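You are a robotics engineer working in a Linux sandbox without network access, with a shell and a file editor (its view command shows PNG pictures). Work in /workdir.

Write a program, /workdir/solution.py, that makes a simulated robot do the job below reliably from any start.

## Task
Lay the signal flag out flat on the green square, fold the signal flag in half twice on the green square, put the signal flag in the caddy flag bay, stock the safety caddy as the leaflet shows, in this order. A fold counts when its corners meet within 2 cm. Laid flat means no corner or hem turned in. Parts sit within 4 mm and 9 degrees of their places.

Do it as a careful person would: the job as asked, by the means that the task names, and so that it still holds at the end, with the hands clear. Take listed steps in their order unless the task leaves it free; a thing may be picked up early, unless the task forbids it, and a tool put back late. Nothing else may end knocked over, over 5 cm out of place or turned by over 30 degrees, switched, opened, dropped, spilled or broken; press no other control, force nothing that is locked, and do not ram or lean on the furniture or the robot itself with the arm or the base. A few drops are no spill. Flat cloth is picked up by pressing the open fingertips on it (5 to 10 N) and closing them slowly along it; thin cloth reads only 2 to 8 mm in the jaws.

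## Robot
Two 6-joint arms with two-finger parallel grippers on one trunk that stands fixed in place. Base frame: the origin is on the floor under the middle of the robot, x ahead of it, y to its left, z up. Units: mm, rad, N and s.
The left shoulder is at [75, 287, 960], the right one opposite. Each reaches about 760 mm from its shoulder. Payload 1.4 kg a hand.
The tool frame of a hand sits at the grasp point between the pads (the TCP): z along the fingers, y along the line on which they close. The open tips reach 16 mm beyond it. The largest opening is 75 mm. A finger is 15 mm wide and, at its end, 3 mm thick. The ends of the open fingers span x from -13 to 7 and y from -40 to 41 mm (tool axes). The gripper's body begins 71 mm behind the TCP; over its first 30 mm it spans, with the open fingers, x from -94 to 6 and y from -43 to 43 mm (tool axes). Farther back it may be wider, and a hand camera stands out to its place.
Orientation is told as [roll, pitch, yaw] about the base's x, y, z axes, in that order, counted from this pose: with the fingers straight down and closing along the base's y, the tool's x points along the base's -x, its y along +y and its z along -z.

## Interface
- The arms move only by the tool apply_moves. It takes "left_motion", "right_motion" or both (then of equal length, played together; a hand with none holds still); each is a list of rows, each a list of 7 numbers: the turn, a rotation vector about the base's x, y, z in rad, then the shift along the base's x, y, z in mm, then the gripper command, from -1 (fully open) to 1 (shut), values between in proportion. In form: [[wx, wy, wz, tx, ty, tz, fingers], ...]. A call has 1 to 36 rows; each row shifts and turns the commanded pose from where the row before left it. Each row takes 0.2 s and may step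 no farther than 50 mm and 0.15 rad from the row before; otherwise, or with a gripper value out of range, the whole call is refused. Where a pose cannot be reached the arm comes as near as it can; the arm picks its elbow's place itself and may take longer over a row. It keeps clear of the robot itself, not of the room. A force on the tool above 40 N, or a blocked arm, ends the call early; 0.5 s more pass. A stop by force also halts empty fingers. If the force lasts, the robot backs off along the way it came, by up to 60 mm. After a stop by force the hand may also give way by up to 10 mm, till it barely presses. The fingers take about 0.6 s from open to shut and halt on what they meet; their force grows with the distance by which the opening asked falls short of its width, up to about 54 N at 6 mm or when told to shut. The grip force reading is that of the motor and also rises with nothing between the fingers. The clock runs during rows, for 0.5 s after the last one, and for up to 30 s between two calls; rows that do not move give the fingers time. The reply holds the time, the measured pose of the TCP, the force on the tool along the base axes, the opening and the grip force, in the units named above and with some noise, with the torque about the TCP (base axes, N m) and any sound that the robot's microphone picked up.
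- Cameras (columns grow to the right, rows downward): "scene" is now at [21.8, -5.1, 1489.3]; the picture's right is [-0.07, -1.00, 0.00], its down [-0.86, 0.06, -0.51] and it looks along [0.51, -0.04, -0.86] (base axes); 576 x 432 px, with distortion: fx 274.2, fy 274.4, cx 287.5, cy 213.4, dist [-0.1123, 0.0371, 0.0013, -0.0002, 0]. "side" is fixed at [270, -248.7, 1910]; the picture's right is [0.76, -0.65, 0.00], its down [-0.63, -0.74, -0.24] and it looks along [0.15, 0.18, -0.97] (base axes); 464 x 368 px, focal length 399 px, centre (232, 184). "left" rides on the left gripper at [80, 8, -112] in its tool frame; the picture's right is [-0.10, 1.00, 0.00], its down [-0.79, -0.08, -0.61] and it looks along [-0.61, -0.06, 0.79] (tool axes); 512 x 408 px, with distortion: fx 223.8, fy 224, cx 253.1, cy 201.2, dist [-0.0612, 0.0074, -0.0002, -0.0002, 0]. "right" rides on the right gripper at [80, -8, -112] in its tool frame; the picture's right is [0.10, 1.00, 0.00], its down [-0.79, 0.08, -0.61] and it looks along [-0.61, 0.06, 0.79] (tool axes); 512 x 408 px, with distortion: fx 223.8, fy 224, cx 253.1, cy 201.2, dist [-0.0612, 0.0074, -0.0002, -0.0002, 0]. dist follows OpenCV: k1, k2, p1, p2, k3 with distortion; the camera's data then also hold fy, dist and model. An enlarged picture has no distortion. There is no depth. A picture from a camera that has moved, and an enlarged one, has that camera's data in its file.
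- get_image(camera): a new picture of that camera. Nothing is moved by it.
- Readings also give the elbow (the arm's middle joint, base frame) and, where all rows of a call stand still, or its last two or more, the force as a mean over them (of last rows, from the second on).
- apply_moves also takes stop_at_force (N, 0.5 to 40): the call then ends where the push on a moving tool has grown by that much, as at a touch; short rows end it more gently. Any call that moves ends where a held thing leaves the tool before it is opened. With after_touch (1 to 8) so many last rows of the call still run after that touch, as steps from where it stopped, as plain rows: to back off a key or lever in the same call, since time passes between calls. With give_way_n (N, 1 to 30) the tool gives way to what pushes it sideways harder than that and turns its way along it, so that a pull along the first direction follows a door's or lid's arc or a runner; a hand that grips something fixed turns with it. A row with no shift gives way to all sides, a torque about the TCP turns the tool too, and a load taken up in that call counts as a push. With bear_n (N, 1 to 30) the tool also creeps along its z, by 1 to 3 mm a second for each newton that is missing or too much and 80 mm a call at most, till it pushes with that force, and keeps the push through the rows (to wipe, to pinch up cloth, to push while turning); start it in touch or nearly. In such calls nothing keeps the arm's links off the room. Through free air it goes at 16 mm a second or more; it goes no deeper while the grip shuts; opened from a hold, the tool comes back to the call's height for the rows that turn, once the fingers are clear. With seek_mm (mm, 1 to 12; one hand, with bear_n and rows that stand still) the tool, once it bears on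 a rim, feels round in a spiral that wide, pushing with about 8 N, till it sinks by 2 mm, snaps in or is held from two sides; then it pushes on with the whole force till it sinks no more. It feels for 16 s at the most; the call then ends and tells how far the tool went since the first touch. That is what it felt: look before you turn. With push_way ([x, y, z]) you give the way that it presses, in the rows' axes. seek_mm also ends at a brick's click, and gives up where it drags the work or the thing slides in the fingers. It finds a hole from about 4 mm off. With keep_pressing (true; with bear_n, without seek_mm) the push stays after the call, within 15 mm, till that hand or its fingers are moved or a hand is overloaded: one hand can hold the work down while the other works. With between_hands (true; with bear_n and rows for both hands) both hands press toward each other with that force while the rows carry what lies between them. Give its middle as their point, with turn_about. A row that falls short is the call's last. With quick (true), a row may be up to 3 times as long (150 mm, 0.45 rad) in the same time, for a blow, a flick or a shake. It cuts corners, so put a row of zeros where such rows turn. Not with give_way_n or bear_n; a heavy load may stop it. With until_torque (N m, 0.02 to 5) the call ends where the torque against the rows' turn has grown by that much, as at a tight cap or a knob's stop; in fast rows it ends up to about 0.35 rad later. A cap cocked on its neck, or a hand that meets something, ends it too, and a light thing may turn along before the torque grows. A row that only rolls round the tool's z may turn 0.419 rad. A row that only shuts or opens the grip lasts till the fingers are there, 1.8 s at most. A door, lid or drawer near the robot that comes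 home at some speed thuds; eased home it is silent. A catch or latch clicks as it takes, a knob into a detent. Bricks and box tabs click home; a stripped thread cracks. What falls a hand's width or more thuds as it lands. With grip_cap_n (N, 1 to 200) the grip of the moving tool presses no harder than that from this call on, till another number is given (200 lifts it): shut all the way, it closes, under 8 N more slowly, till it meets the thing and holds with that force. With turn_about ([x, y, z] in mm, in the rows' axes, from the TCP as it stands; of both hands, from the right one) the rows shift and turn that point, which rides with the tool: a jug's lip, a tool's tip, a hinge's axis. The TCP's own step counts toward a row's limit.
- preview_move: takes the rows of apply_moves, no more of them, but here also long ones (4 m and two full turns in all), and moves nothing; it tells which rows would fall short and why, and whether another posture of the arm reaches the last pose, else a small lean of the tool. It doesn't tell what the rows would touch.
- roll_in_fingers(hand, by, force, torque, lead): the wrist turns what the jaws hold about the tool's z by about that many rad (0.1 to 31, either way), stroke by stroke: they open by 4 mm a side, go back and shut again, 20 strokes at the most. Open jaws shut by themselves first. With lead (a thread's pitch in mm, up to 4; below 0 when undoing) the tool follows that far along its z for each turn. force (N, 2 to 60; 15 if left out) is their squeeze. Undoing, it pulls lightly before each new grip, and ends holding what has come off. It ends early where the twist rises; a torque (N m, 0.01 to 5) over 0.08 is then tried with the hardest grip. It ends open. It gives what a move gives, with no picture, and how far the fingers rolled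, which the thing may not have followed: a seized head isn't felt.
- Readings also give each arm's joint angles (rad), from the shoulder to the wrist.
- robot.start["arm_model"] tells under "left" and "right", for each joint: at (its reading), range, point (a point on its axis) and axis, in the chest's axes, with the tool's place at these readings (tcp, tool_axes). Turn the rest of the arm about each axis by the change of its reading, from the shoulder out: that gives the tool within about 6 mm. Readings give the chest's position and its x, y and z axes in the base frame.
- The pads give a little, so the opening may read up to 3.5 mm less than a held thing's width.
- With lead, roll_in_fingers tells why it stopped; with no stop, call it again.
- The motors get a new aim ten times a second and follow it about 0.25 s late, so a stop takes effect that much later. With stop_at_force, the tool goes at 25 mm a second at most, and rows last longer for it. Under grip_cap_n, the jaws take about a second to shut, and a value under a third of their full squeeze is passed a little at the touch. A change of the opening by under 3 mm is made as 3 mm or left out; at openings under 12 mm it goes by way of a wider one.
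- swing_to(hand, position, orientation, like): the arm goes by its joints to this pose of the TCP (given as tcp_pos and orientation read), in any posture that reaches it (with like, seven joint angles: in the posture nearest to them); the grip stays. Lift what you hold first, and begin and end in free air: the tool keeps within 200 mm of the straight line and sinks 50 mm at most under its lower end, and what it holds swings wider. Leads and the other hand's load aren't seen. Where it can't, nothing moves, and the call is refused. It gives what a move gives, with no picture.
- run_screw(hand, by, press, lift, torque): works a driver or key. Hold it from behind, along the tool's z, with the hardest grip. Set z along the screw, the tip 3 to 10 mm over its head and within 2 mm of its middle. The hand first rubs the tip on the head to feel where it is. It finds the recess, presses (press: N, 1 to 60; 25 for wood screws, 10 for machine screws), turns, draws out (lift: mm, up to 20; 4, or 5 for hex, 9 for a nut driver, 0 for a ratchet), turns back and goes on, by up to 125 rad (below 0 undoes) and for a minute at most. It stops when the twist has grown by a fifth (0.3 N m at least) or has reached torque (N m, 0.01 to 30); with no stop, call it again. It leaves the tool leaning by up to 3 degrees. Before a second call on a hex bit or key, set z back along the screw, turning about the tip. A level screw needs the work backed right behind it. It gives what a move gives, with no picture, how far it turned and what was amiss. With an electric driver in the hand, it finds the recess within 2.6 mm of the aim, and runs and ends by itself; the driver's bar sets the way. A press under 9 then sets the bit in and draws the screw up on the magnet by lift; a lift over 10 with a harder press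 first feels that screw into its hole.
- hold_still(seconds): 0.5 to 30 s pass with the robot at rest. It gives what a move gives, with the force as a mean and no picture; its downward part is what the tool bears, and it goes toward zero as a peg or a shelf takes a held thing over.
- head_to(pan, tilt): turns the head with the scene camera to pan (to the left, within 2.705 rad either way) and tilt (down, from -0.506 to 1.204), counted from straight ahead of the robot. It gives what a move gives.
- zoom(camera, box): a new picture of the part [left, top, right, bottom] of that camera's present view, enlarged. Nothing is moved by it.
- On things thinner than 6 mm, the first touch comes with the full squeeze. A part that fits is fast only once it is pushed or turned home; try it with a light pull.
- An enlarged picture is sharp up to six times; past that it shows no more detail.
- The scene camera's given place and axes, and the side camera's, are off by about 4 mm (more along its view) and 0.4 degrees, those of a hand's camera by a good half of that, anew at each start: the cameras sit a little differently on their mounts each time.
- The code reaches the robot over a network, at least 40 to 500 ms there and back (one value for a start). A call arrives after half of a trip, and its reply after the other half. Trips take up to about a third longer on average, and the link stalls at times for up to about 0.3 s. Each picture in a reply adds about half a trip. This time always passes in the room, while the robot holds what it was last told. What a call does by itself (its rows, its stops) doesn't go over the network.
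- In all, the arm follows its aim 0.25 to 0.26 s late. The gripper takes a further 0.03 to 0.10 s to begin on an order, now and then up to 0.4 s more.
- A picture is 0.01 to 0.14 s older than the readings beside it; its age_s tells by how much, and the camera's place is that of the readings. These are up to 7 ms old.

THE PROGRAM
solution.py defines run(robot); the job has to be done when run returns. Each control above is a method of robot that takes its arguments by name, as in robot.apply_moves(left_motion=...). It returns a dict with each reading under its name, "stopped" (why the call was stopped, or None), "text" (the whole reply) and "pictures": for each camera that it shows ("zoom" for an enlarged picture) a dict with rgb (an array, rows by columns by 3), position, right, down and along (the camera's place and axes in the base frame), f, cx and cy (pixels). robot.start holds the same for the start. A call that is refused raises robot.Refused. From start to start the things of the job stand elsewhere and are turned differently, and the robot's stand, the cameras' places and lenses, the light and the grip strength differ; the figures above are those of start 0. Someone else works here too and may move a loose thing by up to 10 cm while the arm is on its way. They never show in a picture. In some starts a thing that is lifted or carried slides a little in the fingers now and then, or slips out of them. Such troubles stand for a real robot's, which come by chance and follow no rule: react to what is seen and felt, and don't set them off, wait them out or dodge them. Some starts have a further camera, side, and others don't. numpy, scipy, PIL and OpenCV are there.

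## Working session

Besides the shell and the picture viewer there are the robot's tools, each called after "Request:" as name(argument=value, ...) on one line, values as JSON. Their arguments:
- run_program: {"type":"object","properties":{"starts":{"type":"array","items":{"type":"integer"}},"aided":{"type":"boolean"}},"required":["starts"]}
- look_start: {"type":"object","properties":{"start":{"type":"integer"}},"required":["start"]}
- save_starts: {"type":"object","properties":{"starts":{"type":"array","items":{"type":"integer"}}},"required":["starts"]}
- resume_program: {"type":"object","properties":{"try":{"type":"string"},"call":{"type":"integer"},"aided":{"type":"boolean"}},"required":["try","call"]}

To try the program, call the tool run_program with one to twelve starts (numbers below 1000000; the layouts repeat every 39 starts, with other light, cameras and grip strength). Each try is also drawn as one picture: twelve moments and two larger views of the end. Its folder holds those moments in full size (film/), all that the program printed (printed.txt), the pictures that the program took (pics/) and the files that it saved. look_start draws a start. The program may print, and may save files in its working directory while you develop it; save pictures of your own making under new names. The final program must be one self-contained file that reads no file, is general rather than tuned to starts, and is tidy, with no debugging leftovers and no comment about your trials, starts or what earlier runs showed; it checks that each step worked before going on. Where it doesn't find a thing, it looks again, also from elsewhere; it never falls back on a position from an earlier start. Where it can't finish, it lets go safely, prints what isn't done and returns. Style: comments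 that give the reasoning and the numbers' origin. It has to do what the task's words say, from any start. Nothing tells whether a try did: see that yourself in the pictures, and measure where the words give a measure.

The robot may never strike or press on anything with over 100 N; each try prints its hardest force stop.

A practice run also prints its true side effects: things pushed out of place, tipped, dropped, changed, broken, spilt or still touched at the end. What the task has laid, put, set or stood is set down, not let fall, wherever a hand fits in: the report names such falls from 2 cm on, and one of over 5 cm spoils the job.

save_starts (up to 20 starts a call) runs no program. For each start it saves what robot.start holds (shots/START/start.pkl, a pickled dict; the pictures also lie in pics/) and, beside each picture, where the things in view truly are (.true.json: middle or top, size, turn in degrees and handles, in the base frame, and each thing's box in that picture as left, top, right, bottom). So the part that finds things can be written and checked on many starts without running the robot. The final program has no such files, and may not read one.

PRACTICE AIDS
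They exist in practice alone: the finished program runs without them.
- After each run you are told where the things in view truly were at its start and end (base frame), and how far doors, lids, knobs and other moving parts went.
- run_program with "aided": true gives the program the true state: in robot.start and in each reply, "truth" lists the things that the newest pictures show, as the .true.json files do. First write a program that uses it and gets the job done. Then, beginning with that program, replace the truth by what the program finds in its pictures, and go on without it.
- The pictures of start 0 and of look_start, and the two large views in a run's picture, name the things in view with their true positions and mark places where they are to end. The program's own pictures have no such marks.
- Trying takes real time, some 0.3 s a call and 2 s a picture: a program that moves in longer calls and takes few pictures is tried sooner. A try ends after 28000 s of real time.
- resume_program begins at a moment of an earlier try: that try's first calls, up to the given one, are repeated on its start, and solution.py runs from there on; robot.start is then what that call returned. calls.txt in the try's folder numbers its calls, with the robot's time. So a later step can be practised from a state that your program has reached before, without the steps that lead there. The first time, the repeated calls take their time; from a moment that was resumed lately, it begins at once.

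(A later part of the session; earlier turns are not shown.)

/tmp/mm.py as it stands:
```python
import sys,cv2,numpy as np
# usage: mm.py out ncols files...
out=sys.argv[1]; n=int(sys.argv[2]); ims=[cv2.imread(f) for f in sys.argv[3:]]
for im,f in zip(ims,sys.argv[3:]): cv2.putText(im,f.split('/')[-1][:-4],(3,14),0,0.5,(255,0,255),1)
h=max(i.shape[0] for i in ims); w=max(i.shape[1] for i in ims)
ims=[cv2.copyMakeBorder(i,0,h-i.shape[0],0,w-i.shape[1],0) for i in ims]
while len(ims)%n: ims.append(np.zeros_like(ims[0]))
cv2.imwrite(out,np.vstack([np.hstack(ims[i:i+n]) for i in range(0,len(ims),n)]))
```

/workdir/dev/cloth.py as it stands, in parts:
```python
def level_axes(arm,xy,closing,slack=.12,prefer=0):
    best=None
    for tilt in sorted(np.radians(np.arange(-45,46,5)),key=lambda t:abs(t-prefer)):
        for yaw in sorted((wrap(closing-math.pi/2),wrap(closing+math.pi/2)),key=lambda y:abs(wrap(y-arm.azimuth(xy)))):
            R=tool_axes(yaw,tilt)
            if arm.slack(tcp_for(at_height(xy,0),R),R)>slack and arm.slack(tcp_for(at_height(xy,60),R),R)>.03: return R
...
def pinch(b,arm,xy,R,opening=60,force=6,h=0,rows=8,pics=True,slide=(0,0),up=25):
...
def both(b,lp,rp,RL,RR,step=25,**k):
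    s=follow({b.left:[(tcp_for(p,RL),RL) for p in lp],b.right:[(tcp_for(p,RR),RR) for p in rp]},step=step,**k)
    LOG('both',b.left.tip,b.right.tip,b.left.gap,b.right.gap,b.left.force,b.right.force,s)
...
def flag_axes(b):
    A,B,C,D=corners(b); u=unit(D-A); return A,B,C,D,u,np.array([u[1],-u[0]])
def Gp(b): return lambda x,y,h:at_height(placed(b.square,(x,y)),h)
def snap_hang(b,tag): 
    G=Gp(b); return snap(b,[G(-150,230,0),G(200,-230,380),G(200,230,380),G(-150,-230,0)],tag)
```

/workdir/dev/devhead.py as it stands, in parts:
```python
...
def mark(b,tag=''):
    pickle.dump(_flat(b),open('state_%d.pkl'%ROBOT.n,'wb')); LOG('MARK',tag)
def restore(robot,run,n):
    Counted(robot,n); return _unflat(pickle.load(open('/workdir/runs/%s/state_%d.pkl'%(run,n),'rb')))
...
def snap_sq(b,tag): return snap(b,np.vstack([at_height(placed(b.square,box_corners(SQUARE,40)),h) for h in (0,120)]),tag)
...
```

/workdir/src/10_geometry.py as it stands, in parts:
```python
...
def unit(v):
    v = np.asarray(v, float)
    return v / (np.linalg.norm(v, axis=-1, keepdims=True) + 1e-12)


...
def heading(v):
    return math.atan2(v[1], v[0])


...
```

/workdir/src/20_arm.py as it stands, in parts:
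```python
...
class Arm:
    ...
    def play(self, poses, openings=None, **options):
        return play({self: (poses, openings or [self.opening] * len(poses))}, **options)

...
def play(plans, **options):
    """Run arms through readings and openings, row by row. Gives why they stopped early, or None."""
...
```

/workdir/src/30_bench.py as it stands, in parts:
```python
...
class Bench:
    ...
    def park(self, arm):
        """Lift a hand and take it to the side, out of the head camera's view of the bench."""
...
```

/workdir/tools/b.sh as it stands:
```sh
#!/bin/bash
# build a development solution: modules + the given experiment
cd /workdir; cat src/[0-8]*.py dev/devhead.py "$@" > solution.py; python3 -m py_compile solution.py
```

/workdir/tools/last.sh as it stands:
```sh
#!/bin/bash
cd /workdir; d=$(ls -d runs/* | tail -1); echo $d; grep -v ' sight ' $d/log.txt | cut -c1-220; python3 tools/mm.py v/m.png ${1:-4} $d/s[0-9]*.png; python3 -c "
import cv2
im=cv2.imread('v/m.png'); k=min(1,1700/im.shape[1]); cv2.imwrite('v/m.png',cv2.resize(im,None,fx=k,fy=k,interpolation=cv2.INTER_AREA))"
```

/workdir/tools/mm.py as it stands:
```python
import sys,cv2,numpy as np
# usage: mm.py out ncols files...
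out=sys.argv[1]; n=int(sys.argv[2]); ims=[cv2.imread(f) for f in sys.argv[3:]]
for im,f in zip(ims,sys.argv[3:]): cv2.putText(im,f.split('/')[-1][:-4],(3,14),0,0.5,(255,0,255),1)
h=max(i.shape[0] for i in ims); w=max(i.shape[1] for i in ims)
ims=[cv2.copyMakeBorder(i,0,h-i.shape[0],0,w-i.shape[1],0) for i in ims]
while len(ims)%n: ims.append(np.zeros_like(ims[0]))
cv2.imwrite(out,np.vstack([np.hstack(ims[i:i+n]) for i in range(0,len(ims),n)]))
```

```bash
cd /workdir && cat src/10_geometry.py src/30_bench.py && cat dev/e6.py dev/e25.py
```

```text
# ---------------------------------------------------------------------------
# Geometry and cameras
# ---------------------------------------------------------------------------
def turn(vector):
    """Rotation matrix of a rotation vector."""
    return cv2.Rodrigues(np.asarray(vector, float))[0]


def turn_of(matrix):
    """Rotation vector of a rotation matrix."""
    return Rotation.from_matrix(matrix).as_rotvec()


def unit(v):
    v = np.asarray(v, float)
    return v / (np.linalg.norm(v, axis=-1, keepdims=True) + 1e-12)


def length(v):
    return float(np.linalg.norm(v))


def wrap(angle, period=2 * math.pi):
    return (angle + period / 2) % period - period / 2


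def heading(v):
    return math.atan2(v[1], v[0])


def toward(angle):
    return np.array([math.cos(angle), math.sin(angle)])


def at_height(xy, height):
    """The 3D point(s) at this height over the bench."""
    xy = np.asarray(xy, float)[..., :2]
    return np.concatenate([xy, np.full(xy.shape[:-1] + (1,), TABLE + height)], -1)


def placed(pose, xy):
    """Where points of a thing lie whose pose on the bench is (x, y, yaw)."""
    c, s = math.cos(pose[2]), math.sin(pose[2])
    return np.asarray(xy, float) @ np.array([[c, s], [-s, c]]) + pose[:2]


def local(pose, xy):
    """The inverse of placed()."""
    c, s = math.cos(pose[2]), math.sin(pose[2])
    return (np.asarray(xy, float)[..., :2] - pose[:2]) @ np.array([[c, -s], [s, c]])


def box_corners(size, margin=0.0):
    """Corners of a rectangle, anticlockwise from the far left one."""
    return np.array([[1, 1], [-1, 1], [-1, -1], [1, -1]]) * (np.array(size) / 2 + margin)


WOOD, ORANGE, GREEN, DARK, RED, YELLOW, PALE, BLUE = range(1, 9)


def colour_classes(rgb):
    """Class of each pixel. Hue (degrees) keeps the things apart in any light:
    red 1-8, orange 17-23, wood 30-41, yellow 44-56, green 84-146, blue about 218."""
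    smooth = cv2.GaussianBlur(rgb, (0, 0), 0.9).astype(np.float32) / 255
    hue, sat, val = cv2.split(cv2.cvtColor(smooth, cv2.COLOR_RGB2HSV))
    hue = np.where(hue > 330, hue - 360, hue)
    classes = np.zeros(hue.shape, np.uint8)
    classes[(sat < 0.32) & (val < 0.42)] = DARK
    classes[val < 0.13] = DARK
    classes[(sat < 0.3) & (val >= 0.42)] = PALE
    lit = val > 0.18
    classes[lit & (hue > 26) & (hue < 46) & (sat >= 0.32) & (sat < 0.7)] = WOOD
    classes[lit & (hue > 12) & (hue <= 26) & (sat > 0.55)] = ORANGE
    classes[lit & (hue <= 12) & (sat > 0.5)] = RED
    classes[lit & (hue > 36) & (hue < 64) & (sat > np.interp(hue, [40, 46], [0.7, 0.52]))] = YELLOW
    classes[(val > 0.22) & (hue > 68) & (hue < 175) & (sat > 0.12) & (classes != PALE)] = GREEN
    classes[(hue > 68) & (hue < 175) & (sat > 0.12) & (val >= 0.42) & (val < 0.78)] = GREEN
    classes[lit & (hue > 200) & (hue < 245) & (sat > 0.35)] = BLUE
    return classes


def sample(image, uv, smooth=True):
    """Values of an image at pixel positions of any shape; 0 outside it."""
    flat = np.clip(uv, -1e4, 1e4).reshape(-1, 2).astype(np.float32)
    count = len(flat)
    flat = np.vstack([flat, np.zeros((-count % 256 + 256, 2), np.float32)])  # remap wants a 2D block
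    out = cv2.remap(image, flat.reshape(-1, 256, 2), None,
                    cv2.INTER_LINEAR if smooth else cv2.INTER_NEAREST)
    return out.reshape(len(flat), -1)[:count].reshape(uv.shape[:-1] + image.shape[2:])


class View:
    """A picture with its camera: place p and axes R (columns right, down, along)."""

    def __init__(self, picture):
        self.rgb = np.ascontiguousarray(picture["rgb"])
        self.p = np.array(picture["position"], float)
        axes = np.array([picture["right"], picture["down"], picture["along"]], float).T
        self.R = Rotation.from_matrix(axes).as_matrix()
        self.f = np.array([picture["f"], picture.get("fy", picture["f"])], float)
        self.centre = np.array([picture["cx"], picture["cy"]], float)
        self.dist = np.array(picture.get("dist", np.zeros(5)), float)
        self.size = np.array(self.rgb.shape[1::-1])
        self.classes = colour_classes(self.rgb)
        self.smooth = cv2.GaussianBlur(self.rgb.astype(np.float32), (0, 0), 0.7)

    def at(self, p, R):
        """The same picture, taken to be from another pose."""
        view = copy.copy(self)
        view.p, view.R = p, R
        return view

    def nudged(self, step):
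        """The same picture, its camera turned by step[:3] and shifted by step[3:6]."""
        return self.at(self.p + step[3:6], turn(step[:3]) @ self.R)

    def project(self, points):
        q = (np.asarray(points, float) - self.p) @ self.R
        # Points far off the axis are kept out there: the lens model folds them back.
        depth = np.maximum(q[..., 2], 0.5 * np.hypot(q[..., 0], q[..., 1]) + 1e-6)
        x, y = q[..., 0] / depth, q[..., 1] / depth
        k1, k2, p1, p2, k3 = self.dist
        r = x * x + y * y
        bent = np.stack([x * k + 2 * p1 * x * y + p2 * (r + 2 * x * x),
                         y * k + p1 * (r + 2 * y * y) + 2 * p2 * x * y], -1)
        return bent * self.f + self.centre

    def inside(self, uv, border=0):
        return np.all((uv >= border) & (uv <= self.size - 1 - border), -1)

    def hide(self, polygon):
        """Take a polygon (pixels) out of all measurements."""
        cv2.fillPoly(self.classes, [np.round(np.clip(polygon, -1e4, 1e4)).astype(np.int32)], 0)


class Plan:
    """A picture redrawn as a map of the level plane at some height; rows run along x."""

    def __init__(self, view, low, high, height, step):
        self.low, self.step = np.array(low, float), step
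        self.xy = np.stack(np.meshgrid(np.arange(low[0], high[0], step),
                                       np.arange(low[1], high[1], step), indexing="ij"), -1)
        uv = view.project(at_height(self.xy, height))
        self.rgb = sample(view.smooth, uv)
        self.classes = sample(view.classes, uv, smooth=False)

    def mask(self, *classes):
        return np.isin(self.classes, classes)

    def best_match(self, layers, yaws, reach):
        """The pose (x, y, yaw) and score at which a pattern fits best.
        Each layer is a mask with a function that weighs the pattern's own points."""
        ticks = np.arange(-round(reach / self.step), round(reach / self.step) + 1) * self.step
        grid = np.stack(np.meshgrid(ticks, ticks, indexing="ij"), -1)
        best = (None, -np.inf)
        for yaw in yaws:
            own = local(np.array([0, 0, yaw]), grid)
            score = sum(cv2.filter2D(mask.astype(np.float32), -1, weigh(own).astype(np.float32),
                                     borderType=cv2.BORDER_CONSTANT) for mask, weigh in layers)
            cell = np.unravel_index(score.argmax(), score.shape)
            if score[cell] * self.step ** 2 > best[1]:
                best = (np.array([*self.xy[cell], yaw]), score[cell] * self.step ** 2)
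        return best


def within(own, size, margin=0.0, middle=(0.0, 0.0)):
    """Which points lie in a rectangle."""
    return np.all(np.abs(own - middle) <= np.array(size) / 2 + margin, -1)


# ---------------------------------------------------------------------------
# Fitting outlines to pictures
# ---------------------------------------------------------------------------
class Outline:
    """Points on edges. Each has the edge's direction, the way out of the thing, and
    the colour classes to be met inside and outside (as bit sets)."""

    def __init__(self, points, along, out, inner, outer):
        self.points = np.asarray(points, float)
        self.along, self.out = (np.broadcast_to(v, self.points.shape) for v in (along, out))
        self.inner, self.outer = (
            np.full(len(points), sum(1 << c for c in classes)) for classes in (inner, outer))

    def __add__(self, other):
        both = copy.copy(self)
        for name, value in vars(self).items():
            setattr(both, name, np.concatenate([value, getattr(other, name)]))
        return both

    def __radd__(self, zero):
        return self


def straight_edge(a, b, inner, outer, count=56):
    """A level edge from a to b with the thing on its left."""
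    share = (np.arange(1, count) / count)[:, None]
    along = unit(b - a)
    return Outline(a + share * (b - a), along, np.cross(along, UP), inner, outer)


def square_outline(pose):
    corners = at_height(placed(pose, box_corners(SQUARE)), 0)
    return sum(straight_edge(corners[i - 1], corners[i], [GREEN], [WOOD]) for i in range(4))


def caddy_outline(pose, eye):
    """The rims of the holes, and the caddy's outline as it shows from the eye."""
    angles = np.arange(32) * math.pi / 16
    out = np.c_[np.cos(angles), np.sin(angles), 0 * angles]
    edges = [Outline(at_height(placed(pose, hole[:2]), FOAM) + hole[2] * out, np.cross(UP, out),
                     out, [DARK, ORANGE], [DARK]) for hole in HOLES.values()]
    corners = placed(pose, box_corners(CADDY))
    for i in range(4):
        a, b = corners[i - 1], corners[i]
        # A wall that faces the eye ends at its foot, any other at its rim.
        faces_eye = np.dot([b[1] - a[1], a[0] - b[0]], eye[:2] - a) > 0
        height = 0 if faces_eye else RIM
        edges.append(straight_edge(at_height(a, height), at_height(b, height), [ORANGE], [WOOD, GREEN]))
    return sum(edges)


def find_edges(view, outline, reach):
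    """Look up to reach pixels across each outline point for the edge that it stands for.
    Gives which were found, where (pixels), and the edges' outward normals."""
    uv = view.project(outline.points)
    along = unit(view.project(outline.points + 0.5 * outline.along) - uv)
    normal = np.c_[along[:, 1], -along[:, 0]]
    outward = view.project(outline.points + 0.5 * outline.out) - uv
    normal *= np.where((normal * outward).sum(1) < 0, -1, 1)[:, None]
    offsets = np.arange(-reach - 4, reach + 4.01, 0.5)
    probes = uv[:, None] + normal[:, None] * offsets[:, None]
    profile = sum(sample(view.smooth, probes + k * along[:, None]) for k in (-1.5, 0, 1.5)) / 3
    slope = 2 * np.linalg.norm(ndimage.gaussian_filter1d(profile, 1.5, axis=1, order=1), axis=2)
    bits = 1 << sample(view.classes, probes, smooth=False).astype(int)
    # The colours are read 3 px (6 probes) to either side, clear of the blur.
    right_colours = ((np.roll(bits, 6, 1) & outline.inner[:, None] > 0)
                     & (np.roll(bits, -6, 1) & outline.outer[:, None] > 0))
    peak = (slope > np.roll(slope, 1, 1)) & (slope >= np.roll(slope, -1, 1)) & (slope > 3.5)
    # Grain makes slopes of up to about 3 levels a pixel; from 12 on an edge is beyond doubt.
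    merit = np.where(peak & right_colours & (np.abs(offsets) <= reach),
                     np.minimum(slope, 12) * np.exp(-(offsets / reach) ** 2), 0)
    best = np.clip(merit.argmax(1), 1, len(offsets) - 2)
    a, b, c = (slope[np.arange(len(uv)), best + k] for k in (-1, 0, 1))
    offset = offsets[best] + np.clip(0.25 * (a - c) / np.minimum(a - 2 * b + c, -1e-6), -0.5, 0.5)
    spot = uv + normal * offset[:, None]
    return (merit.max(1) > 0) & view.inside(spot, 4), spot, normal


class Fit:
    """Fits numbers x so that outlines meet the edges in their pictures.
    scene(x) gives a list of (view, outline); spread tells how far from start x may be."""

    PIXEL_NOISE = 0.6   # three times the scatter, as neighbouring points err alike

    def __init__(self, scene, start, spread, reaches=(12, 8, 5, 3, 2)):
        start, spread = np.array(start, float), np.array(spread, float)
        self.x = start
        for reach in reaches:
            edges = [find_edges(view, outline, reach) for view, outline in scene(self.x)]

            def misses(x):
                return np.concatenate([
                    ((view.project(outline.points[found]) - spot[found]) * normal[found]).sum(1)
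                    for (view, outline), (found, spot, normal) in zip(scene(x), edges)])

            for _ in range(3):   # Gauss-Newton; Cauchy weights shut out false edges
                self.miss = misses(self.x)
                slopes = np.array([(misses(self.x + step) - self.miss) * 1e3
                                   for step in np.diag(spread) * 1e-3]).reshape(len(start), -1).T
                weight = 1 / (1 + (self.miss / (0.25 * reach)) ** 2) / self.PIXEL_NOISE ** 2
                firmness = slopes.T @ (slopes * weight[:, None])
                pull = slopes.T @ (weight * self.miss) + (self.x - start) / spread
                self.x = self.x - spread * np.linalg.solve(firmness + np.eye(len(start)), pull)
        self.information = firmness / np.outer(spread, spread)
        self.doubt = spread * np.sqrt(np.diag(np.linalg.inv(firmness + np.eye(len(start)))))
        self.found = np.concatenate([found for found, _, _ in edges])
        self.agreeing = int((np.abs(self.miss) < 1.0).sum())


# ---------------------------------------------------------------------------
# The bench as the cameras show it
# ---------------------------------------------------------------------------
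# What the gripper hides from its own camera at any opening, as (right, down) over depth.
GRIPPER_IN_VIEW = np.array([[-0.36, -0.2], [0.36, -0.2], [0.95, 0.35], [0.95, 1.2], [-0.95, 1.2], [-0.95, 0.35]])


class Bench:
    """Knows where the green square and the caddy are, and takes calibrated pictures."""

    def __init__(self, robot):
        self.robot = robot
        self.left, self.right = Arm(robot, "left"), Arm(robot, "right")
        self.head_error = np.zeros(6)
        self.square = self.caddy = self.head = None

    def park(self, arm):
        """Lift a hand and take it to the side, out of the head camera's view of the bench."""
        side = 1 if arm.side == "left" else -1
        p, R = arm.aimed
        spot = np.array([150.0, side * 600.0, TABLE + 240])
        lifted = np.array([p[0], p[1], max(p[2], TABLE + 200)])
        # An arc round the arm's base keeps it clear of its own shoulder.
        base = ARM_BASE[arm.side][:2]
        start, end = arm.azimuth(p), arm.azimuth(spot)
        way = [(lifted, R)]
        for share in (0.4, 0.7, 1.0):
            azimuth = start + share * (end - start)
            out = (1 - share) * length(p[:2] - base) + share * length(spot[:2] - base)
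            xy = at_height(base + out * toward(azimuth), 240)
            way.append((xy, tool_axes(azimuth, 0.25 + max(0, out - 400) / 450)))
        arm.follow(way, step=48)

    def overview(self):
        self.head = View(self.robot.get_image(camera="scene")["pictures"]["scene"])
        return self.head.nudged(self.head_error)

    def enlarge(self, camera, wide, points):
        """An enlarged picture of the part of a camera's wide view that holds the points."""
        uv = wide.project(np.reshape(points, (-1, 3)))
        half = np.minimum(np.maximum(np.ptp(uv, axis=0) / 2 + 4, 24), wide.size / 2)
        middle = np.clip((uv.min(0) + uv.max(0)) / 2, half, wide.size - half)
        box = [int(v) for v in (*(middle - half), *(middle + half))]
        return View(self.robot.zoom(camera=camera, box=box)["pictures"]["zoom"])

    def close_up(self, points):
        """An enlarged picture of these points from the head, its pose corrected."""
        return self.enlarge("scene", self.head.nudged(self.head_error), points).nudged(self.head_error)

    @staticmethod
    def spot_square(view):
        plan = Plan(view, (100, -800), (900, 800), 0, 5.0)
        green, wood = plan.mask(GREEN), plan.mask(WOOD)
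        pose, score = plan.best_match(
            [(green, lambda own: 2.0 * within(own, SQUARE) - within(own, SQUARE, 40)),
             (wood, lambda own: -1.0 * within(own, SQUARE))], np.radians(np.arange(-88, 92, 2)), 330)
        # The flag hides up to three quarters of it.
        return pose if score > 0.12 * np.prod(SQUARE) else None

    @staticmethod
    def spot_caddy(view):
        plan = Plan(view, (100, -800), (900, 800), FOAM, 5.0)
        foam_size, foam_middle = (122, 224), (95, 0)

        def rim(own):
            return within(own, CADDY, 2) & ~within(own, foam_size, 0, foam_middle)

        pose, score = plan.best_match(
            [(plan.mask(ORANGE), lambda own: 1.0 * rim(own)),
             (plan.mask(DARK), lambda own: 1.0 * within(own, foam_size, 0, foam_middle)),
             (plan.mask(WOOD, GREEN), lambda own: -1.0 * within(own, CADDY))],
            np.radians(np.arange(-180, 180, 3)), 210)
        return pose if score > 0.3 * np.prod(CADDY) else None

    def survey(self):
        """Find square and caddy. Their known sizes on the level bench also show how the head
        camera sits on its mount (off by about 4 mm and 0.4 degrees)."""
        for pan, tilt in ((-0.12, 1.0), (0.25, 0.95), (-0.45, 0.95), (0.0, 0.75)):
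            self.robot.head_to(pan=pan, tilt=tilt)
            self.left.rest()
            wide = self.overview()
            square, caddy = self.spot_square(wide), self.spot_caddy(wide)
            if square is None or caddy is None:
                continue
            of_square = self.close_up(at_height(placed(square, box_corners(SQUARE, 25)), 0))
            of_caddy = self.close_up(at_height(placed(caddy, box_corners(CADDY, 30)), 20))

            def scene(x):
                return [(of_square.nudged(x), square_outline(x[6:9])),
                        (of_caddy.nudged(x), caddy_outline(x[9:], wide.p))]

            fit = Fit(scene, np.r_[np.zeros(6), square, caddy],
                      np.r_[[0.007] * 3, [4.0] * 3, [30, 30, 0.1] * 2], reaches=(20, 14, 9, 5, 3, 2))
            if fit.agreeing > 300:
                self.head_error, self.square, self.caddy = fit.x[:6], fit.x[6:9], fit.x[9:]
                return
        raise Failed("the green square and the caddy were not found")

    def hand_view(self, arm, points=None):
        """A picture from a hand, enlarged if points are given, posed by the calibration.
        Also gives the hand's reading at that moment."""
        if points is None:
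            view = View(self.robot.get_image(camera=arm.side)["pictures"][arm.side])
        else:
            wide = arm.lens.at(*arm.camera_pose(*arm.pose))
            view = self.enlarge(arm.side, wide, points)
        read = arm.hand_pose(view)
        return view.at(*arm.camera_pose(*arm.calibration.true(*read))), read

    def rough_turn(self, view):
        """Before any calibration a hand is off by up to 7 degrees. Try turns of its camera
        until the colours on and round square and caddy fall into place."""
        grid = np.stack(np.meshgrid(np.arange(-240, 241, 12.0), np.arange(-240, 241, 12.0)), -1).reshape(-1, 2)
        patches = [(self.caddy, within(grid, BAY, -4, BAY_MIDDLE), FOAM, ORANGE),
                   (self.caddy, within(grid, (110, 215), 0, (95, 0)), FOAM, DARK),
                   (self.caddy, within(grid, (20, 234), 0, (180, 0)), RIM, WOOD),
                   (self.square, within(grid, SQUARE, -4) & ~within(grid, SQUARE, -30), 0, GREEN),
                   (self.square, within(grid, SQUARE, 30) & ~within(grid, SQUARE, 4), 0, WOOD)]
        points = np.vstack([at_height(placed(pose, grid[part]), height) for pose, part, height, _ in patches])
        wanted = np.concatenate([np.full(part.sum(), colour) for _, part, _, colour in patches])

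        def score(twist):
            seen = sample(view.classes, view.nudged(np.r_[twist, 0, 0, 0]).project(points), smooth=False)
            return (seen == wanted).sum() - 3 * ((seen != wanted) & np.isin(seen, (WOOD, ORANGE, GREEN))).sum()

        best = np.zeros(3)
        for spacing in np.radians([2.0, 0.7]):
            ticks = spacing * np.arange(-4, 5)
            best = max(best + np.stack(np.meshgrid(ticks, ticks, ticks), -1).reshape(-1, 3), key=score)
        return view.nudged(np.r_[best, 0, 0, 0])

    def sight(self, arm, rough=False):
        """Measure a hand's true pose against square and caddy and teach its calibration."""
        view, read = self.hand_view(arm)
        view.hide(GRIPPER_IN_VIEW * view.f + view.centre)
        if rough:
            view = self.rough_turn(view)
        outline = square_outline(self.square) + caddy_outline(self.caddy, view.p)
        tcp = arm.hand_pose(view)[0]

        def posed(x):
            return view.at(tcp + turn(x[:3]) @ (view.p - tcp) + x[3:], turn(x[:3]) @ view.R)

        spread = np.r_[[0.04] * 3, [15.0] * 3] * (1 if rough else 0.4)
        fit = Fit(lambda x: [(posed(x), outline)], np.zeros(6), spread,
                  reaches=(14, 10, 7, 5, 3, 2) if rough else (8, 5, 3, 2))
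        good = fit.agreeing > max(120 if rough else 50, 0.75 * fit.found.sum())
        LOG("sight", arm.side, tcp, fit.agreeing, fit.found.sum(), np.degrees(fit.x[:3]), fit.x[3:], fit.doubt[3:])
        if good:
            arm.calibration.learn(read, arm.hand_pose(posed(fit.x)), fit.information)
        return good

    def least_tilt(self, arm, p, spin=0.0, slack=0.12):
        """The most upright tool axes with which an arm reaches a point."""
        for tilt in np.radians(np.arange(0, 61, 5)):
            R = tool_axes(arm.azimuth(p), tilt, spin)
            if arm.slack(p, R) > slack:
                break
        return R

    def calibrate(self, arm, stations):
        """Sight the bench from stations (xy, height, spin) until the arm knows its errors."""
        for xy, height, spin in stations:
            p = at_height(xy, height)
            arm.go(p, self.least_tilt(arm, p, spin), step=48, rest=4)
            self.sight(arm, rough=len(arm.calibration.sightings) < 3)
        if len(arm.calibration.sightings) < 3:
            raise Failed(f"the {arm.side} hand's camera could not make out the bench")


def run(robot):
    b=restore(robot,'009_start0',38); L,R=b.left,b.right; snap_sq(b,'start')
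    A,B,C,D=corners(b); u=unit(D-A); v=np.array([u[1],-u[0]])
    pa=A+16*u+42*v; pb=B+13*u
    RL=level_axes(L,pa,heading(v)); RR=level_axes(R,pb,heading(v))
    if not pinch(b,R,pb,RR,opening=44): return
    if not pinch(b,L,pa,RL,opening=60): return
    snap_sq(b,'held'); mark(b)
    G=lambda x,y,h:at_height(placed(b.square,(x,y)),h)
    w=145
    both(b,[G(-100,w-15,120)],[G(-100,-w+10,120)],RL,RR); snap_sq(b,'a')
    both(b,[G(0,w,250),G(140,w,335)],[G(0,-w,250),G(140,-w,335)],RL,RR,rest=5); snap(b,[G(-200,250,0),G(200,-250,400),G(200,250,400),G(-200,-250,0)],'hang'); mark(b)
    both(b,[G(130,w,270),G(0,w,150)],[G(130,-w,270),G(0,-w,150)],RL,RR,step=20); snap_sq(b,'half')
    both(b,[G(-100,w,40),G(-140,w,8)],[G(-100,-w,40),G(-140,-w,8)],RL,RR,step=15,rest=2); snap_sq(b,'laid'); mark(b)
    play({a:([a.aim]*5,[15,30,45,60,60]) for a in (L,R)}); snap_sq(b,'open')
    b.park(L); b.park(R); snap_sq(b,'end'); mark(b)
def run(robot):
    b=restore(robot,'009_start0',38); L,R=b.left,b.right; snap_sq(b,'start'); G=Gp(b)
    A,B,C,D,u,v=flag_axes(b)
    pa=A+30*u+14*v; pe=A+30*u+212*v
    RL=level_axes(L,pa,heading(u)); RR=tool_axes(heading(u)-math.pi/2+math.pi*0,0); LOG(R.slack(tcp_for(at_height(pe,0),RR),RR))
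    RL=tool_axes(heading(u)+math.pi/2); RR=tool_axes(heading(u)+math.pi/2)
    RR=R.leaned(tcp_for(at_height(pe,0),RR),RR,slack=.13)[1]; LOG(RR)
    if not pinch(b,R,pe,RR,opening=46,up=8): return
    snap_sq(b,'one'); A,B,C,D,u,v=flag_axes(b); pa=A+30*u+14*v
    if not pinch(b,L,pa,RL,opening=46,up=8): return
    snap_sq(b,'held'); mark(b)
    RL=tool_axes(math.pi/2); RR=tool_axes(math.pi/2)
    both(b,[G(-110,150,120)],[G(-110,-45,120)],RL,RR); snap_hang(b,'a')
    both(b,[G(-60,150,250),G(-20,150,330)],[G(-60,-45,250),G(-20,-45,330)],RL,RR,rest=5); snap_hang(b,'hang'); mark(b)
```

View /workdir/start0/pics/000_scene.png

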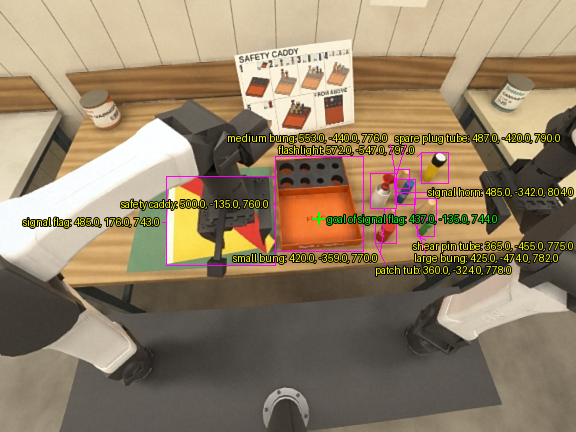

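```bash
cd /workdir && ls runs/012*/ | head -60 && python3 tools/mm.py v/m.png 3 runs/012*/s*start.png runs/012*/s*held.png runs/012*/s*hang.png runs/012*/s*half.png runs/012*/s*laid.png runs/012*/s*end.png && python3 -c "
import cv2
im=cv2.imread('v/m.png'); print(im.shape); k=min(1,1800/im.shape[1]); cv2.imwrite('v/m.png',cv2.resize(im,None,fx=k,fy=k,interpolation=cv2.INTER_AREA))"; cat shots/0/pics/000_scene.true.json | head -c 1500
```

```text
calls.txt
film
film.png
log.txt
pics
printed.txt
s039_start.png
s045_down.png
s047_shut.png
s049_up.png
s055_down.png
s057_shut.png
s059_up.png
s060_held.png
s062_a.png
s064_hang.png
s066_half.png
s068_laid.png
s070_open.png
s073_end.png
solution.py
state_60.pkl
state_64.pkl
state_68.pkl
state_73.pkl
trace.txt
(870, 1728, 3)
{"time_s": 0.0, "things": [{"name": "signal flag", "centre": [485.0, 176.0, 743.0], "corners": [[355.0, 7.0, 756.0], [647.0, 133.0, 755.0], [629.0, 351.0, 740.0], [326.0, 320.0, 740.0]], "top_z": 769.0, "own_corners": [[326.0, 320.0, 740.0], [334.0, 25.0, 740.0], [550.0, 239.0, 741.0], [629.0, 351.0, 740.0]], "lies_open": 0.74, "box": [166, 176, 275, 265]}, {"name": "green square", "top": [485.0, 215.0, 740.0], "size": [440.0, 360.0], "yaw": -90.0}, {"name": "caddy flag bay", "top": [437.0, -135.0, 744.0], "size": [224.0, 184.0], "yaw": -90.0}, {"name": "signal horn", "centre": [485.0, -342.0, 804.0], "size": [47.0, 46.0, 128.0], "yaw": 43.0, "tilt": 0, "foot_top_z": [740.0, 868.0], "box": [370, 173, 396, 208]}, {"name": "flashlight", "centre": [572.0, -547.0, 797.0], "size": [42.0, 42.0, 114.0], "yaw": 57.0, "tilt": 0, "foot_top_z": [740.0, 854.0], "box": [421, 152, 448, 183]}, {"name": "spare plug tube", "centre": [487.0, -420.0, 790.0], "size": [27.0, 26.0, 100.0], "yaw": -137.0, "tilt": 0, "foot_top_z":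 [740.0, 840.0], "box": [395, 179, 415, 204]}, {"name": "shear pin tube", "centre": [365.0, -455.0, 775.0], "size": [23.0, 22.0, 70.0], "yaw": -53.0, "tilt": 0, "foot_top_z": [740.0, 810.0], "box": [417, 219, 434, 236]}, {"name": "large bung", "centre": [425.0, -474.0, 782.0], "size": [41.0, 41.0, 85.0], "yaw": 18.0, "tilt": 0, "foot_top_z": [740.0, 825.0], "box": [414, 198, 436, 221]}, {"name": "medium bung", "centre": [553.0, -440.0, 776.0], "size": [31.0, 31.0, 72.0], "y
```

View /workdir/v/m.png

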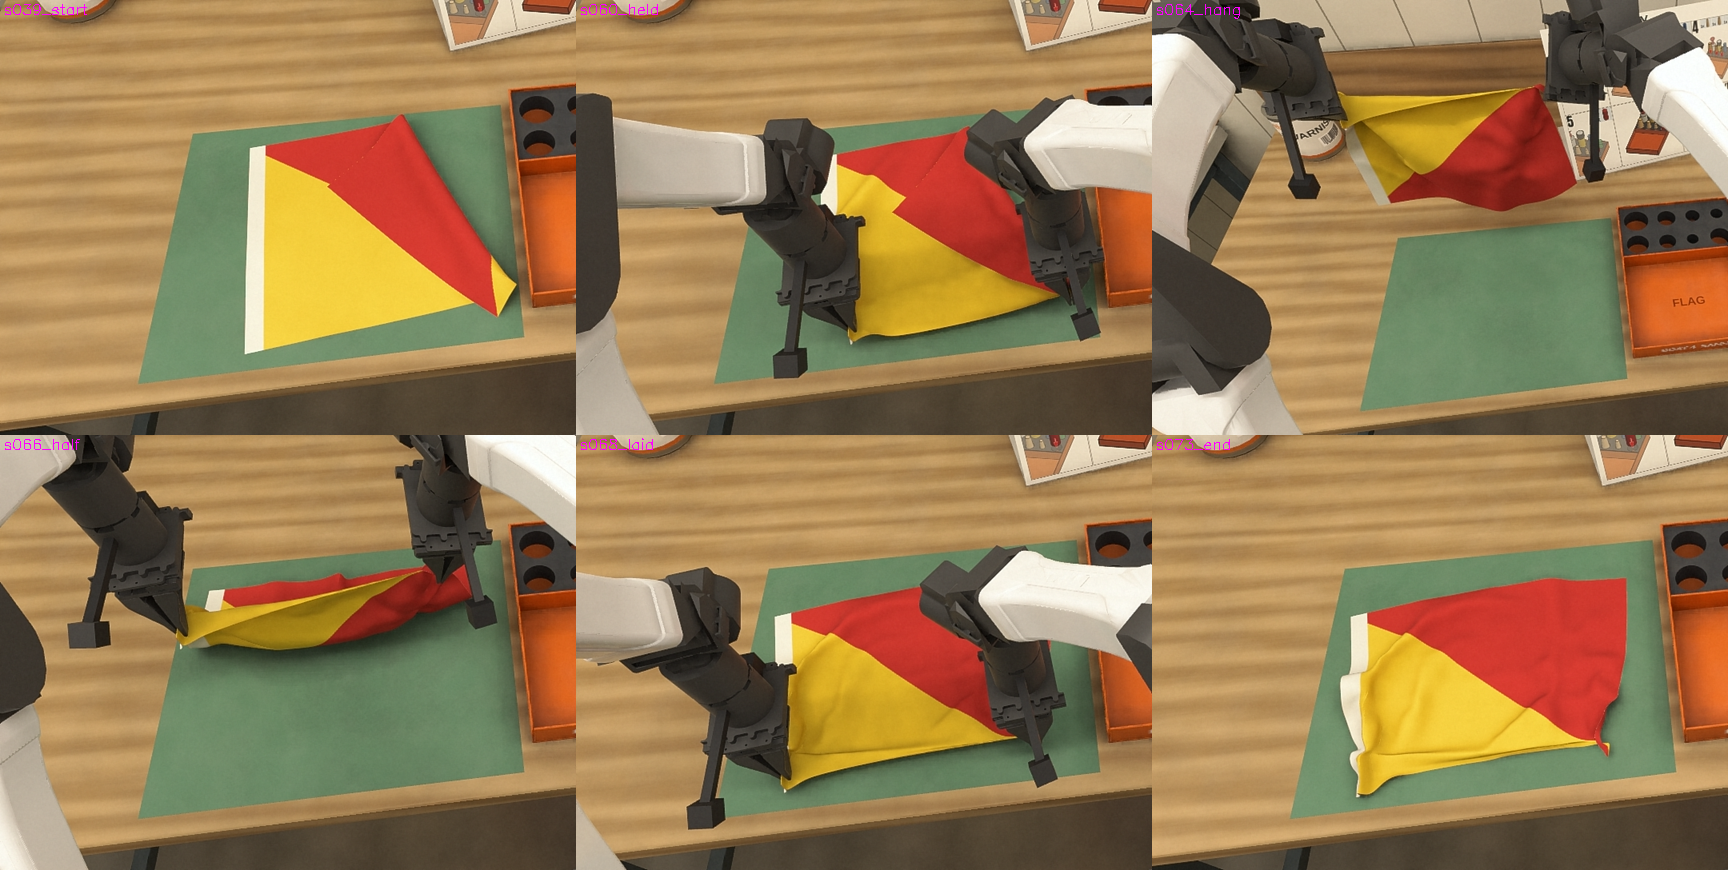

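```bash
cd /workdir && cat > dev/e26.py <<'EOF'
def run(robot):
    b=restore(robot,'009_start0',38); L,R=b.left,b.right; snap_sq(b,'start'); G=Gp(b)
    A,B,C,D,u,v=flag_axes(b)
    da=unit(u+v); pa=A+13*da; pb=B+13*u
    RL=level_axes(L,pa,heading(da)+math.pi/2); RR=level_axes(R,pb,heading(v))
    if not pinch(b,R,pb,RR,opening=44,pics=False,up=10): return
    snap_sq(b,'one'); A,B,C,D,u,v=flag_axes(b); pa=A+13*da
    if not pinch(b,L,pa,RL,opening=44,pics=False,up=10): return
    snap_sq(b,'held'); mark(b)
    w=168
    both(b,[G(-130,w-15,120)],[G(-130,-w+10,120)],RL,RR); snap_hang(b,'a')
    both(b,[G(-130,w,250),G(-130,w,350)],[G(-130,-w,250),G(-130,-w,350)],RL,RR,rest=5); snap_hang(b,'hang'); mark(b)
    both(b,[G(-130,w,290),G(-30,w,170)],[G(-130,-w,290),G(-30,-w,170)],RL,RR,step=20); snap_hang(b,'half')
    both(b,[G(80,w,70),G(130,w,15)],[G(80,-w,70),G(130,-w,15)],RL,RR,step=20,rest=2); snap_sq(b,'laid'); mark(b)
    play({a:([a.aim]*5,[15,30,45,60,60]) for a in (L,R)})
    b.park(L); b.park(R); snap_sq(b,'end'); mark(b)
EOF
tools/b.sh dev/cloth.py dev/e26.py
```

```text
(no output)
```

Request:
resume_program(try="009_start0", call=38, aided=true)

```text
start 0: the program ran to its end; ended at 138 s after 29 calls; force stops 0; side effects: none; picture: runs/032_start0/film.png
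truly, at the start (base frame, mm): signal flag middle [485.0, 176.0, 743.0], its own corners [[326.0, 320.0, 740.0], [334.0, 25.0, 740.0], [550.0, 239.0, 741.0], [629.0, 351.0, 740.0]], 74% lying open; green square top [485.0, 215.0, 740.0], turned -90.0 degrees; caddy flag bay top [437.0, -135.0, 744.0], turned -90.0 degrees; signal horn middle [485.0, -342.0, 804.0], turned 43.0 degrees; flashlight middle [572.0, -547.0, 797.0], turned 57.0 degrees; spare plug tube middle [487.0, -420.0, 790.0], turned -137.0 degrees; shear pin tube middle [365.0, -455.0, 775.0], turned -53.0 degrees; large bung middle [425.0, -474.0, 782.0], turned 18.0 degrees; medium bung middle [553.0, -440.0, 776.0], turned -125.0 degrees; small bung middle [420.0, -359.0, 770.0], turned -109.0 degrees; patch tub middle [360.0, -324.0, 778.0], turned -177.0 degrees; safety caddy middle [500.0, -135.0, 760.0], turned -90.0 degrees
truly, at the end (base frame, mm): signal flag middle [532.0, 222.0, 749.0], its own corners [[631.0, 377.0, 788.0], [593.0, 57.0, 753.0], [518.0, 205.0, 740.0], [445.0, 396.0, 744.0]], 62% lying open; green square top [485.0, 215.0, 740.0], turned -90.0 degrees; caddy flag bay top [437.0, -135.0, 744.0], turned -90.0 degrees; signal horn middle [485.0, -342.0, 804.0], turned 43.0 degrees; flashlight middle [572.0, -547.0, 797.0], turned 57.0 degrees; spare plug tube middle [487.0, -420.0, 790.0], turned -137.0 degrees; shear pin tube middle [365.0, -455.0, 775.0], turned -53.0 degrees; large bung middle [425.0, -474.0, 782.0], turned 18.0 degrees; medium bung middle [553.0, -440.0, 776.0], turned -125.0 degrees; small bung middle [420.0, -359.0, 770.0], turned -109.0 degrees; patch tub middle [360.0, -324.0, 778.0], turned -177.0 degrees
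```

```bash
cd /workdir && tools/last.sh 4
```

```text
runs/032_start0
   1 #39 snap start [[326.0, 320.0, 740.0], [334.0, 25.0, 740.0], [550.0, 239.0, 741.0], [629.0, 351.0, 740.0]] 769.0 0.74
  14 #44 down [341.64  26.47 737.49] [-1.   -1.84  6.95] [ 0.14 -0.05  0.01]
  38 #45 shut [341.47  29.49 737.78] [-0.81 -0.92  7.32] 1.3
  42 #46 up [341.51  26.92 740.67] [ 0.28  0.06 -1.07] 1.3 None
  44 #47 snap one [[323.0, 317.0, 740.0], [345.0, 21.0, 751.0], [529.0, 236.0, 741.0], [627.0, 346.0, 740.0]] 771.0 0.72
  76 #52 down [325.6  309.   734.84] [ 0.01 -0.61  9.67] [-0.27  0.01  0.03]
  85 #53 shut [325.49 308.21 735.13] [ 0.65 -1.26  7.03] 1.0
  89 #54 up [326.66 307.79 741.94] [ 0.31 -0.06 -1.57] 1.0 None
  90 #55 snap held [[337.0, 303.0, 761.0], [346.0, 22.0, 753.0], [531.0, 237.0, 741.0], [624.0, 347.0, 740.0]] 771.0 0.71
  90 #55 MARK 
  98 #56 both [351.87 370.19 858.53] [353.91  62.6  863.73] 0.8 1.3 [ 0.5 -0.1 -0.9] [-2.6 -2.4  0.1] None
 100 #57 snap a [[360.0, 364.0, 877.0], [355.0, 53.0, 876.0], [500.0, 263.0, 749.0], [620.0, 356.0, 740.0]] 877.0 0.57
 113 #58 both [ 350.36  384.59 1091.  ] [ 353.26   48.23 1096.03] 0.8 1.3 [-0.62  0.26 -1.46] [-1.46 -1.18 -1.57] None
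 114 #59 snap hang [[357.0, 378.0, 1108.0], [352.0, 41.0, 1104.0], [431.0, 178.0, 877.0], [399.0, 371.0, 818.0]] 1108.0 0.13
 114 #59 MARK 
 122 #60 both [446.77 388.93 912.28] [447.73  47.97 912.5 ] 0.8 1.3 [-3.6 -0.6 -1.5] [-2.5 -0.7 -1.3] None
 124 #61 snap half [[457.0, 383.0, 931.0], [447.0, 41.0, 922.0], [481.0, 177.0, 741.0], [389.0, 379.0, 744.0]] 931.0 0.34
 137 #62 both [608.9  387.52 761.56] [606.12  49.84 753.1 ] 0.8 1.3 [ 0.   -0.03  0.83] [ 0.83  1.08 -0.1 ] None
 139 #63 snap laid [[602.0, 378.0, 779.0], [603.0, 42.0, 759.0], [519.0, 205.0, 740.0], [444.0, 396.0, 744.0]] 785.0 0.6
 139 #63 MARK 
 170 #67 snap end [[631.0, 377.0, 788.0], [593.0, 57.0, 753.0], [518.0, 205.0, 740.0], [445.0, 396.0, 744.0]] 788.0 0.62
 170 #67 MARK 
```

View /workdir/v/m.png

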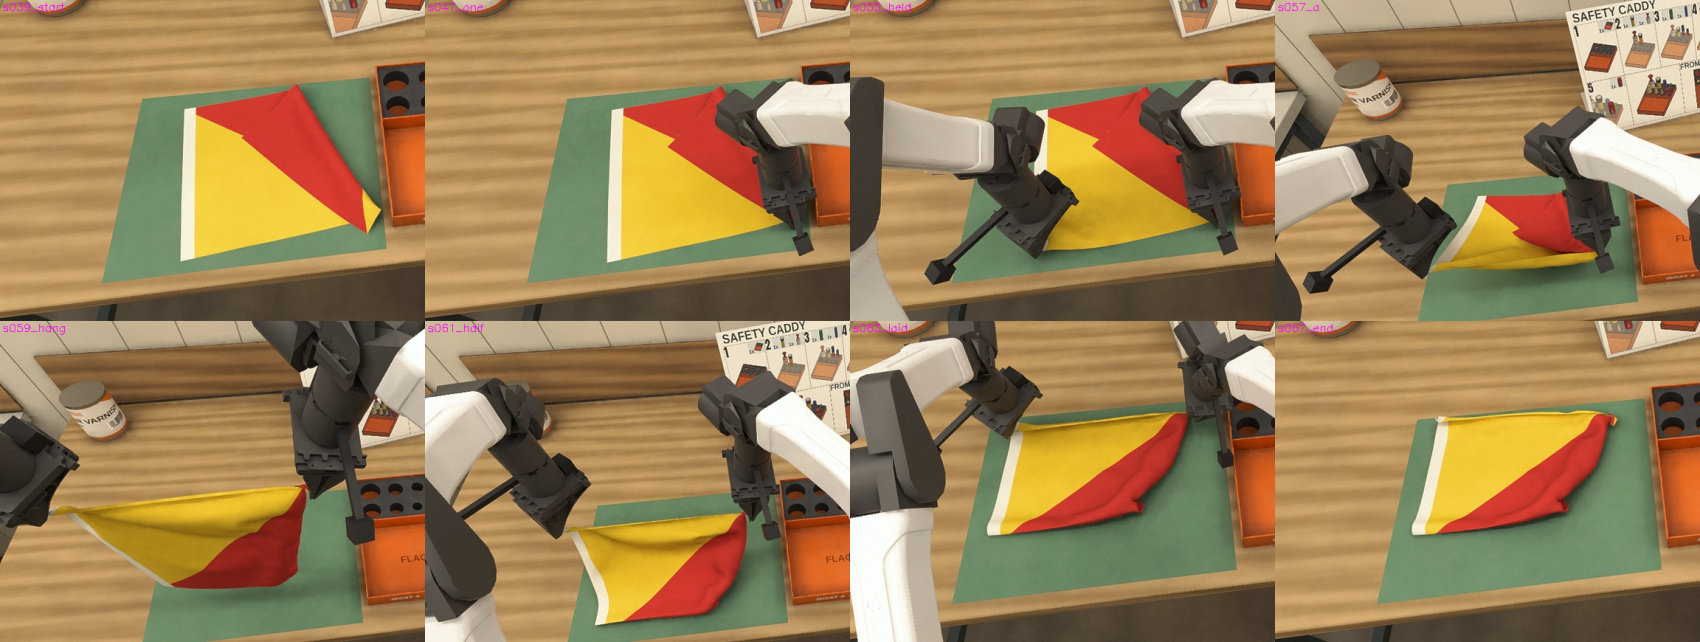

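```bash
cd /workdir && cut -c1-200 runs/012*/log.txt | grep -E 'snap|both'; python3 tools/mm.py v/m.png 2 runs/012*/s*hang.png runs/032*/s*hang.png runs/012*/s*_a.png runs/032*/s*_a.png; ls runs/032*/film; cat tools/mm.py
```

```text
   1 #39 snap start [[326.0, 320.0, 740.0], [334.0, 25.0, 740.0], [550.0, 239.0, 741.0], [629.0, 351.0, 740.0]] 769.0 0.74
  94 #60 snap held [[326.0, 279.0, 757.0], [342.0, 24.0, 764.0], [510.0, 251.0, 741.0], [614.0, 356.0, 740.0]] 776.0 0.64
 103 #61 both [380.9  343.31 860.63] [382.54  83.51 864.27] 1.8 1.3 [-1.6  0.7 -0.9] [-2.7 -3.8 -0.6] None
 105 #62 snap a [[366.0, 340.0, 861.0], [381.0, 74.0, 872.0], [509.0, 289.0, 773.0], [612.0, 368.0, 740.0]] 879.0 0.45
 122 #63 both [ 616.5   361.51 1074.17] [ 615.35   74.55 1077.99] 1.8 1.3 [ 1.76 -0.6   0.4 ] [-3.63 -0.83 -1.33] None
 123 #64 snap hang [[605.0, 355.0, 1054.0], [611.0, 67.0, 1075.0], [668.0, 52.0, 848.0], [642.0, 411.0, 861.0]] 1098.0 0.13
 137 #65 both [482.59 358.55 895.48] [484.06  75.35 895.42] 1.8 1.3 [-1.4 -0.9  1.2] [-3.2 -2.8 -0.9] None
 139 #66 snap half [[440.0, 350.0, 873.0], [479.0, 65.0, 899.0], [633.0, 43.0, 740.0], [622.0, 405.0, 740.0]] 903.0 0.47
 152 #67 both [335.07 357.82 749.94] [339.05  71.73 748.09] 1.8 1.3 [ 1.8  -0.77 -1.29] [ 2.6   3.36 -0.9 ] None
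 153 #68 snap laid [[322.0, 355.0, 751.0], [339.0, 66.0, 754.0], [600.0, 37.0, 740.0], [579.0, 412.0, 740.0]] 772.0 0.77
 158 #70 snap open [[322.0, 364.0, 740.0], [332.0, 74.0, 746.0], [599.0, 37.0, 740.0], [580.0, 413.0, 740.0]] 774.0 0.78
 164 #73 snap end [[322.0, 364.0, 740.0], [332.0, 74.0, 746.0], [599.0, 37.0, 740.0], [580.0, 413.0, 740.0]] 774.0 0.78
00_69s.png
01_75s.png
02_80s.png
03_91s.png
04_98s.png
05_105s.png
06_105s.png
07_111s.png
08_120s.png
09_127s.png
10_138s.png
11_138s.png
import sys,cv2,numpy as np
# usage: mm.py out ncols files...
out=sys.argv[1]; n=int(sys.argv[2]); ims=[cv2.imread(f) for f in sys.argv[3:]]
for im,f in zip(ims,sys.argv[3:]): cv2.putText(im,f.split('/')[-1][:-4],(3,14),0,0.5,(255,0,255),1)
h=max(i.shape[0] for i in ims); w=max(i.shape[1] for i in ims)
ims=[cv2.copyMakeBorder(i,0,h-i.shape[0],0,w-i.shape[1],0) for i in ims]
while len(ims)%n: ims.append(np.zeros_like(ims[0]))
cv2.imwrite(out,np.vstack([np.hstack(ims[i:i+n]) for i in range(0,len(ims),n)]))
```

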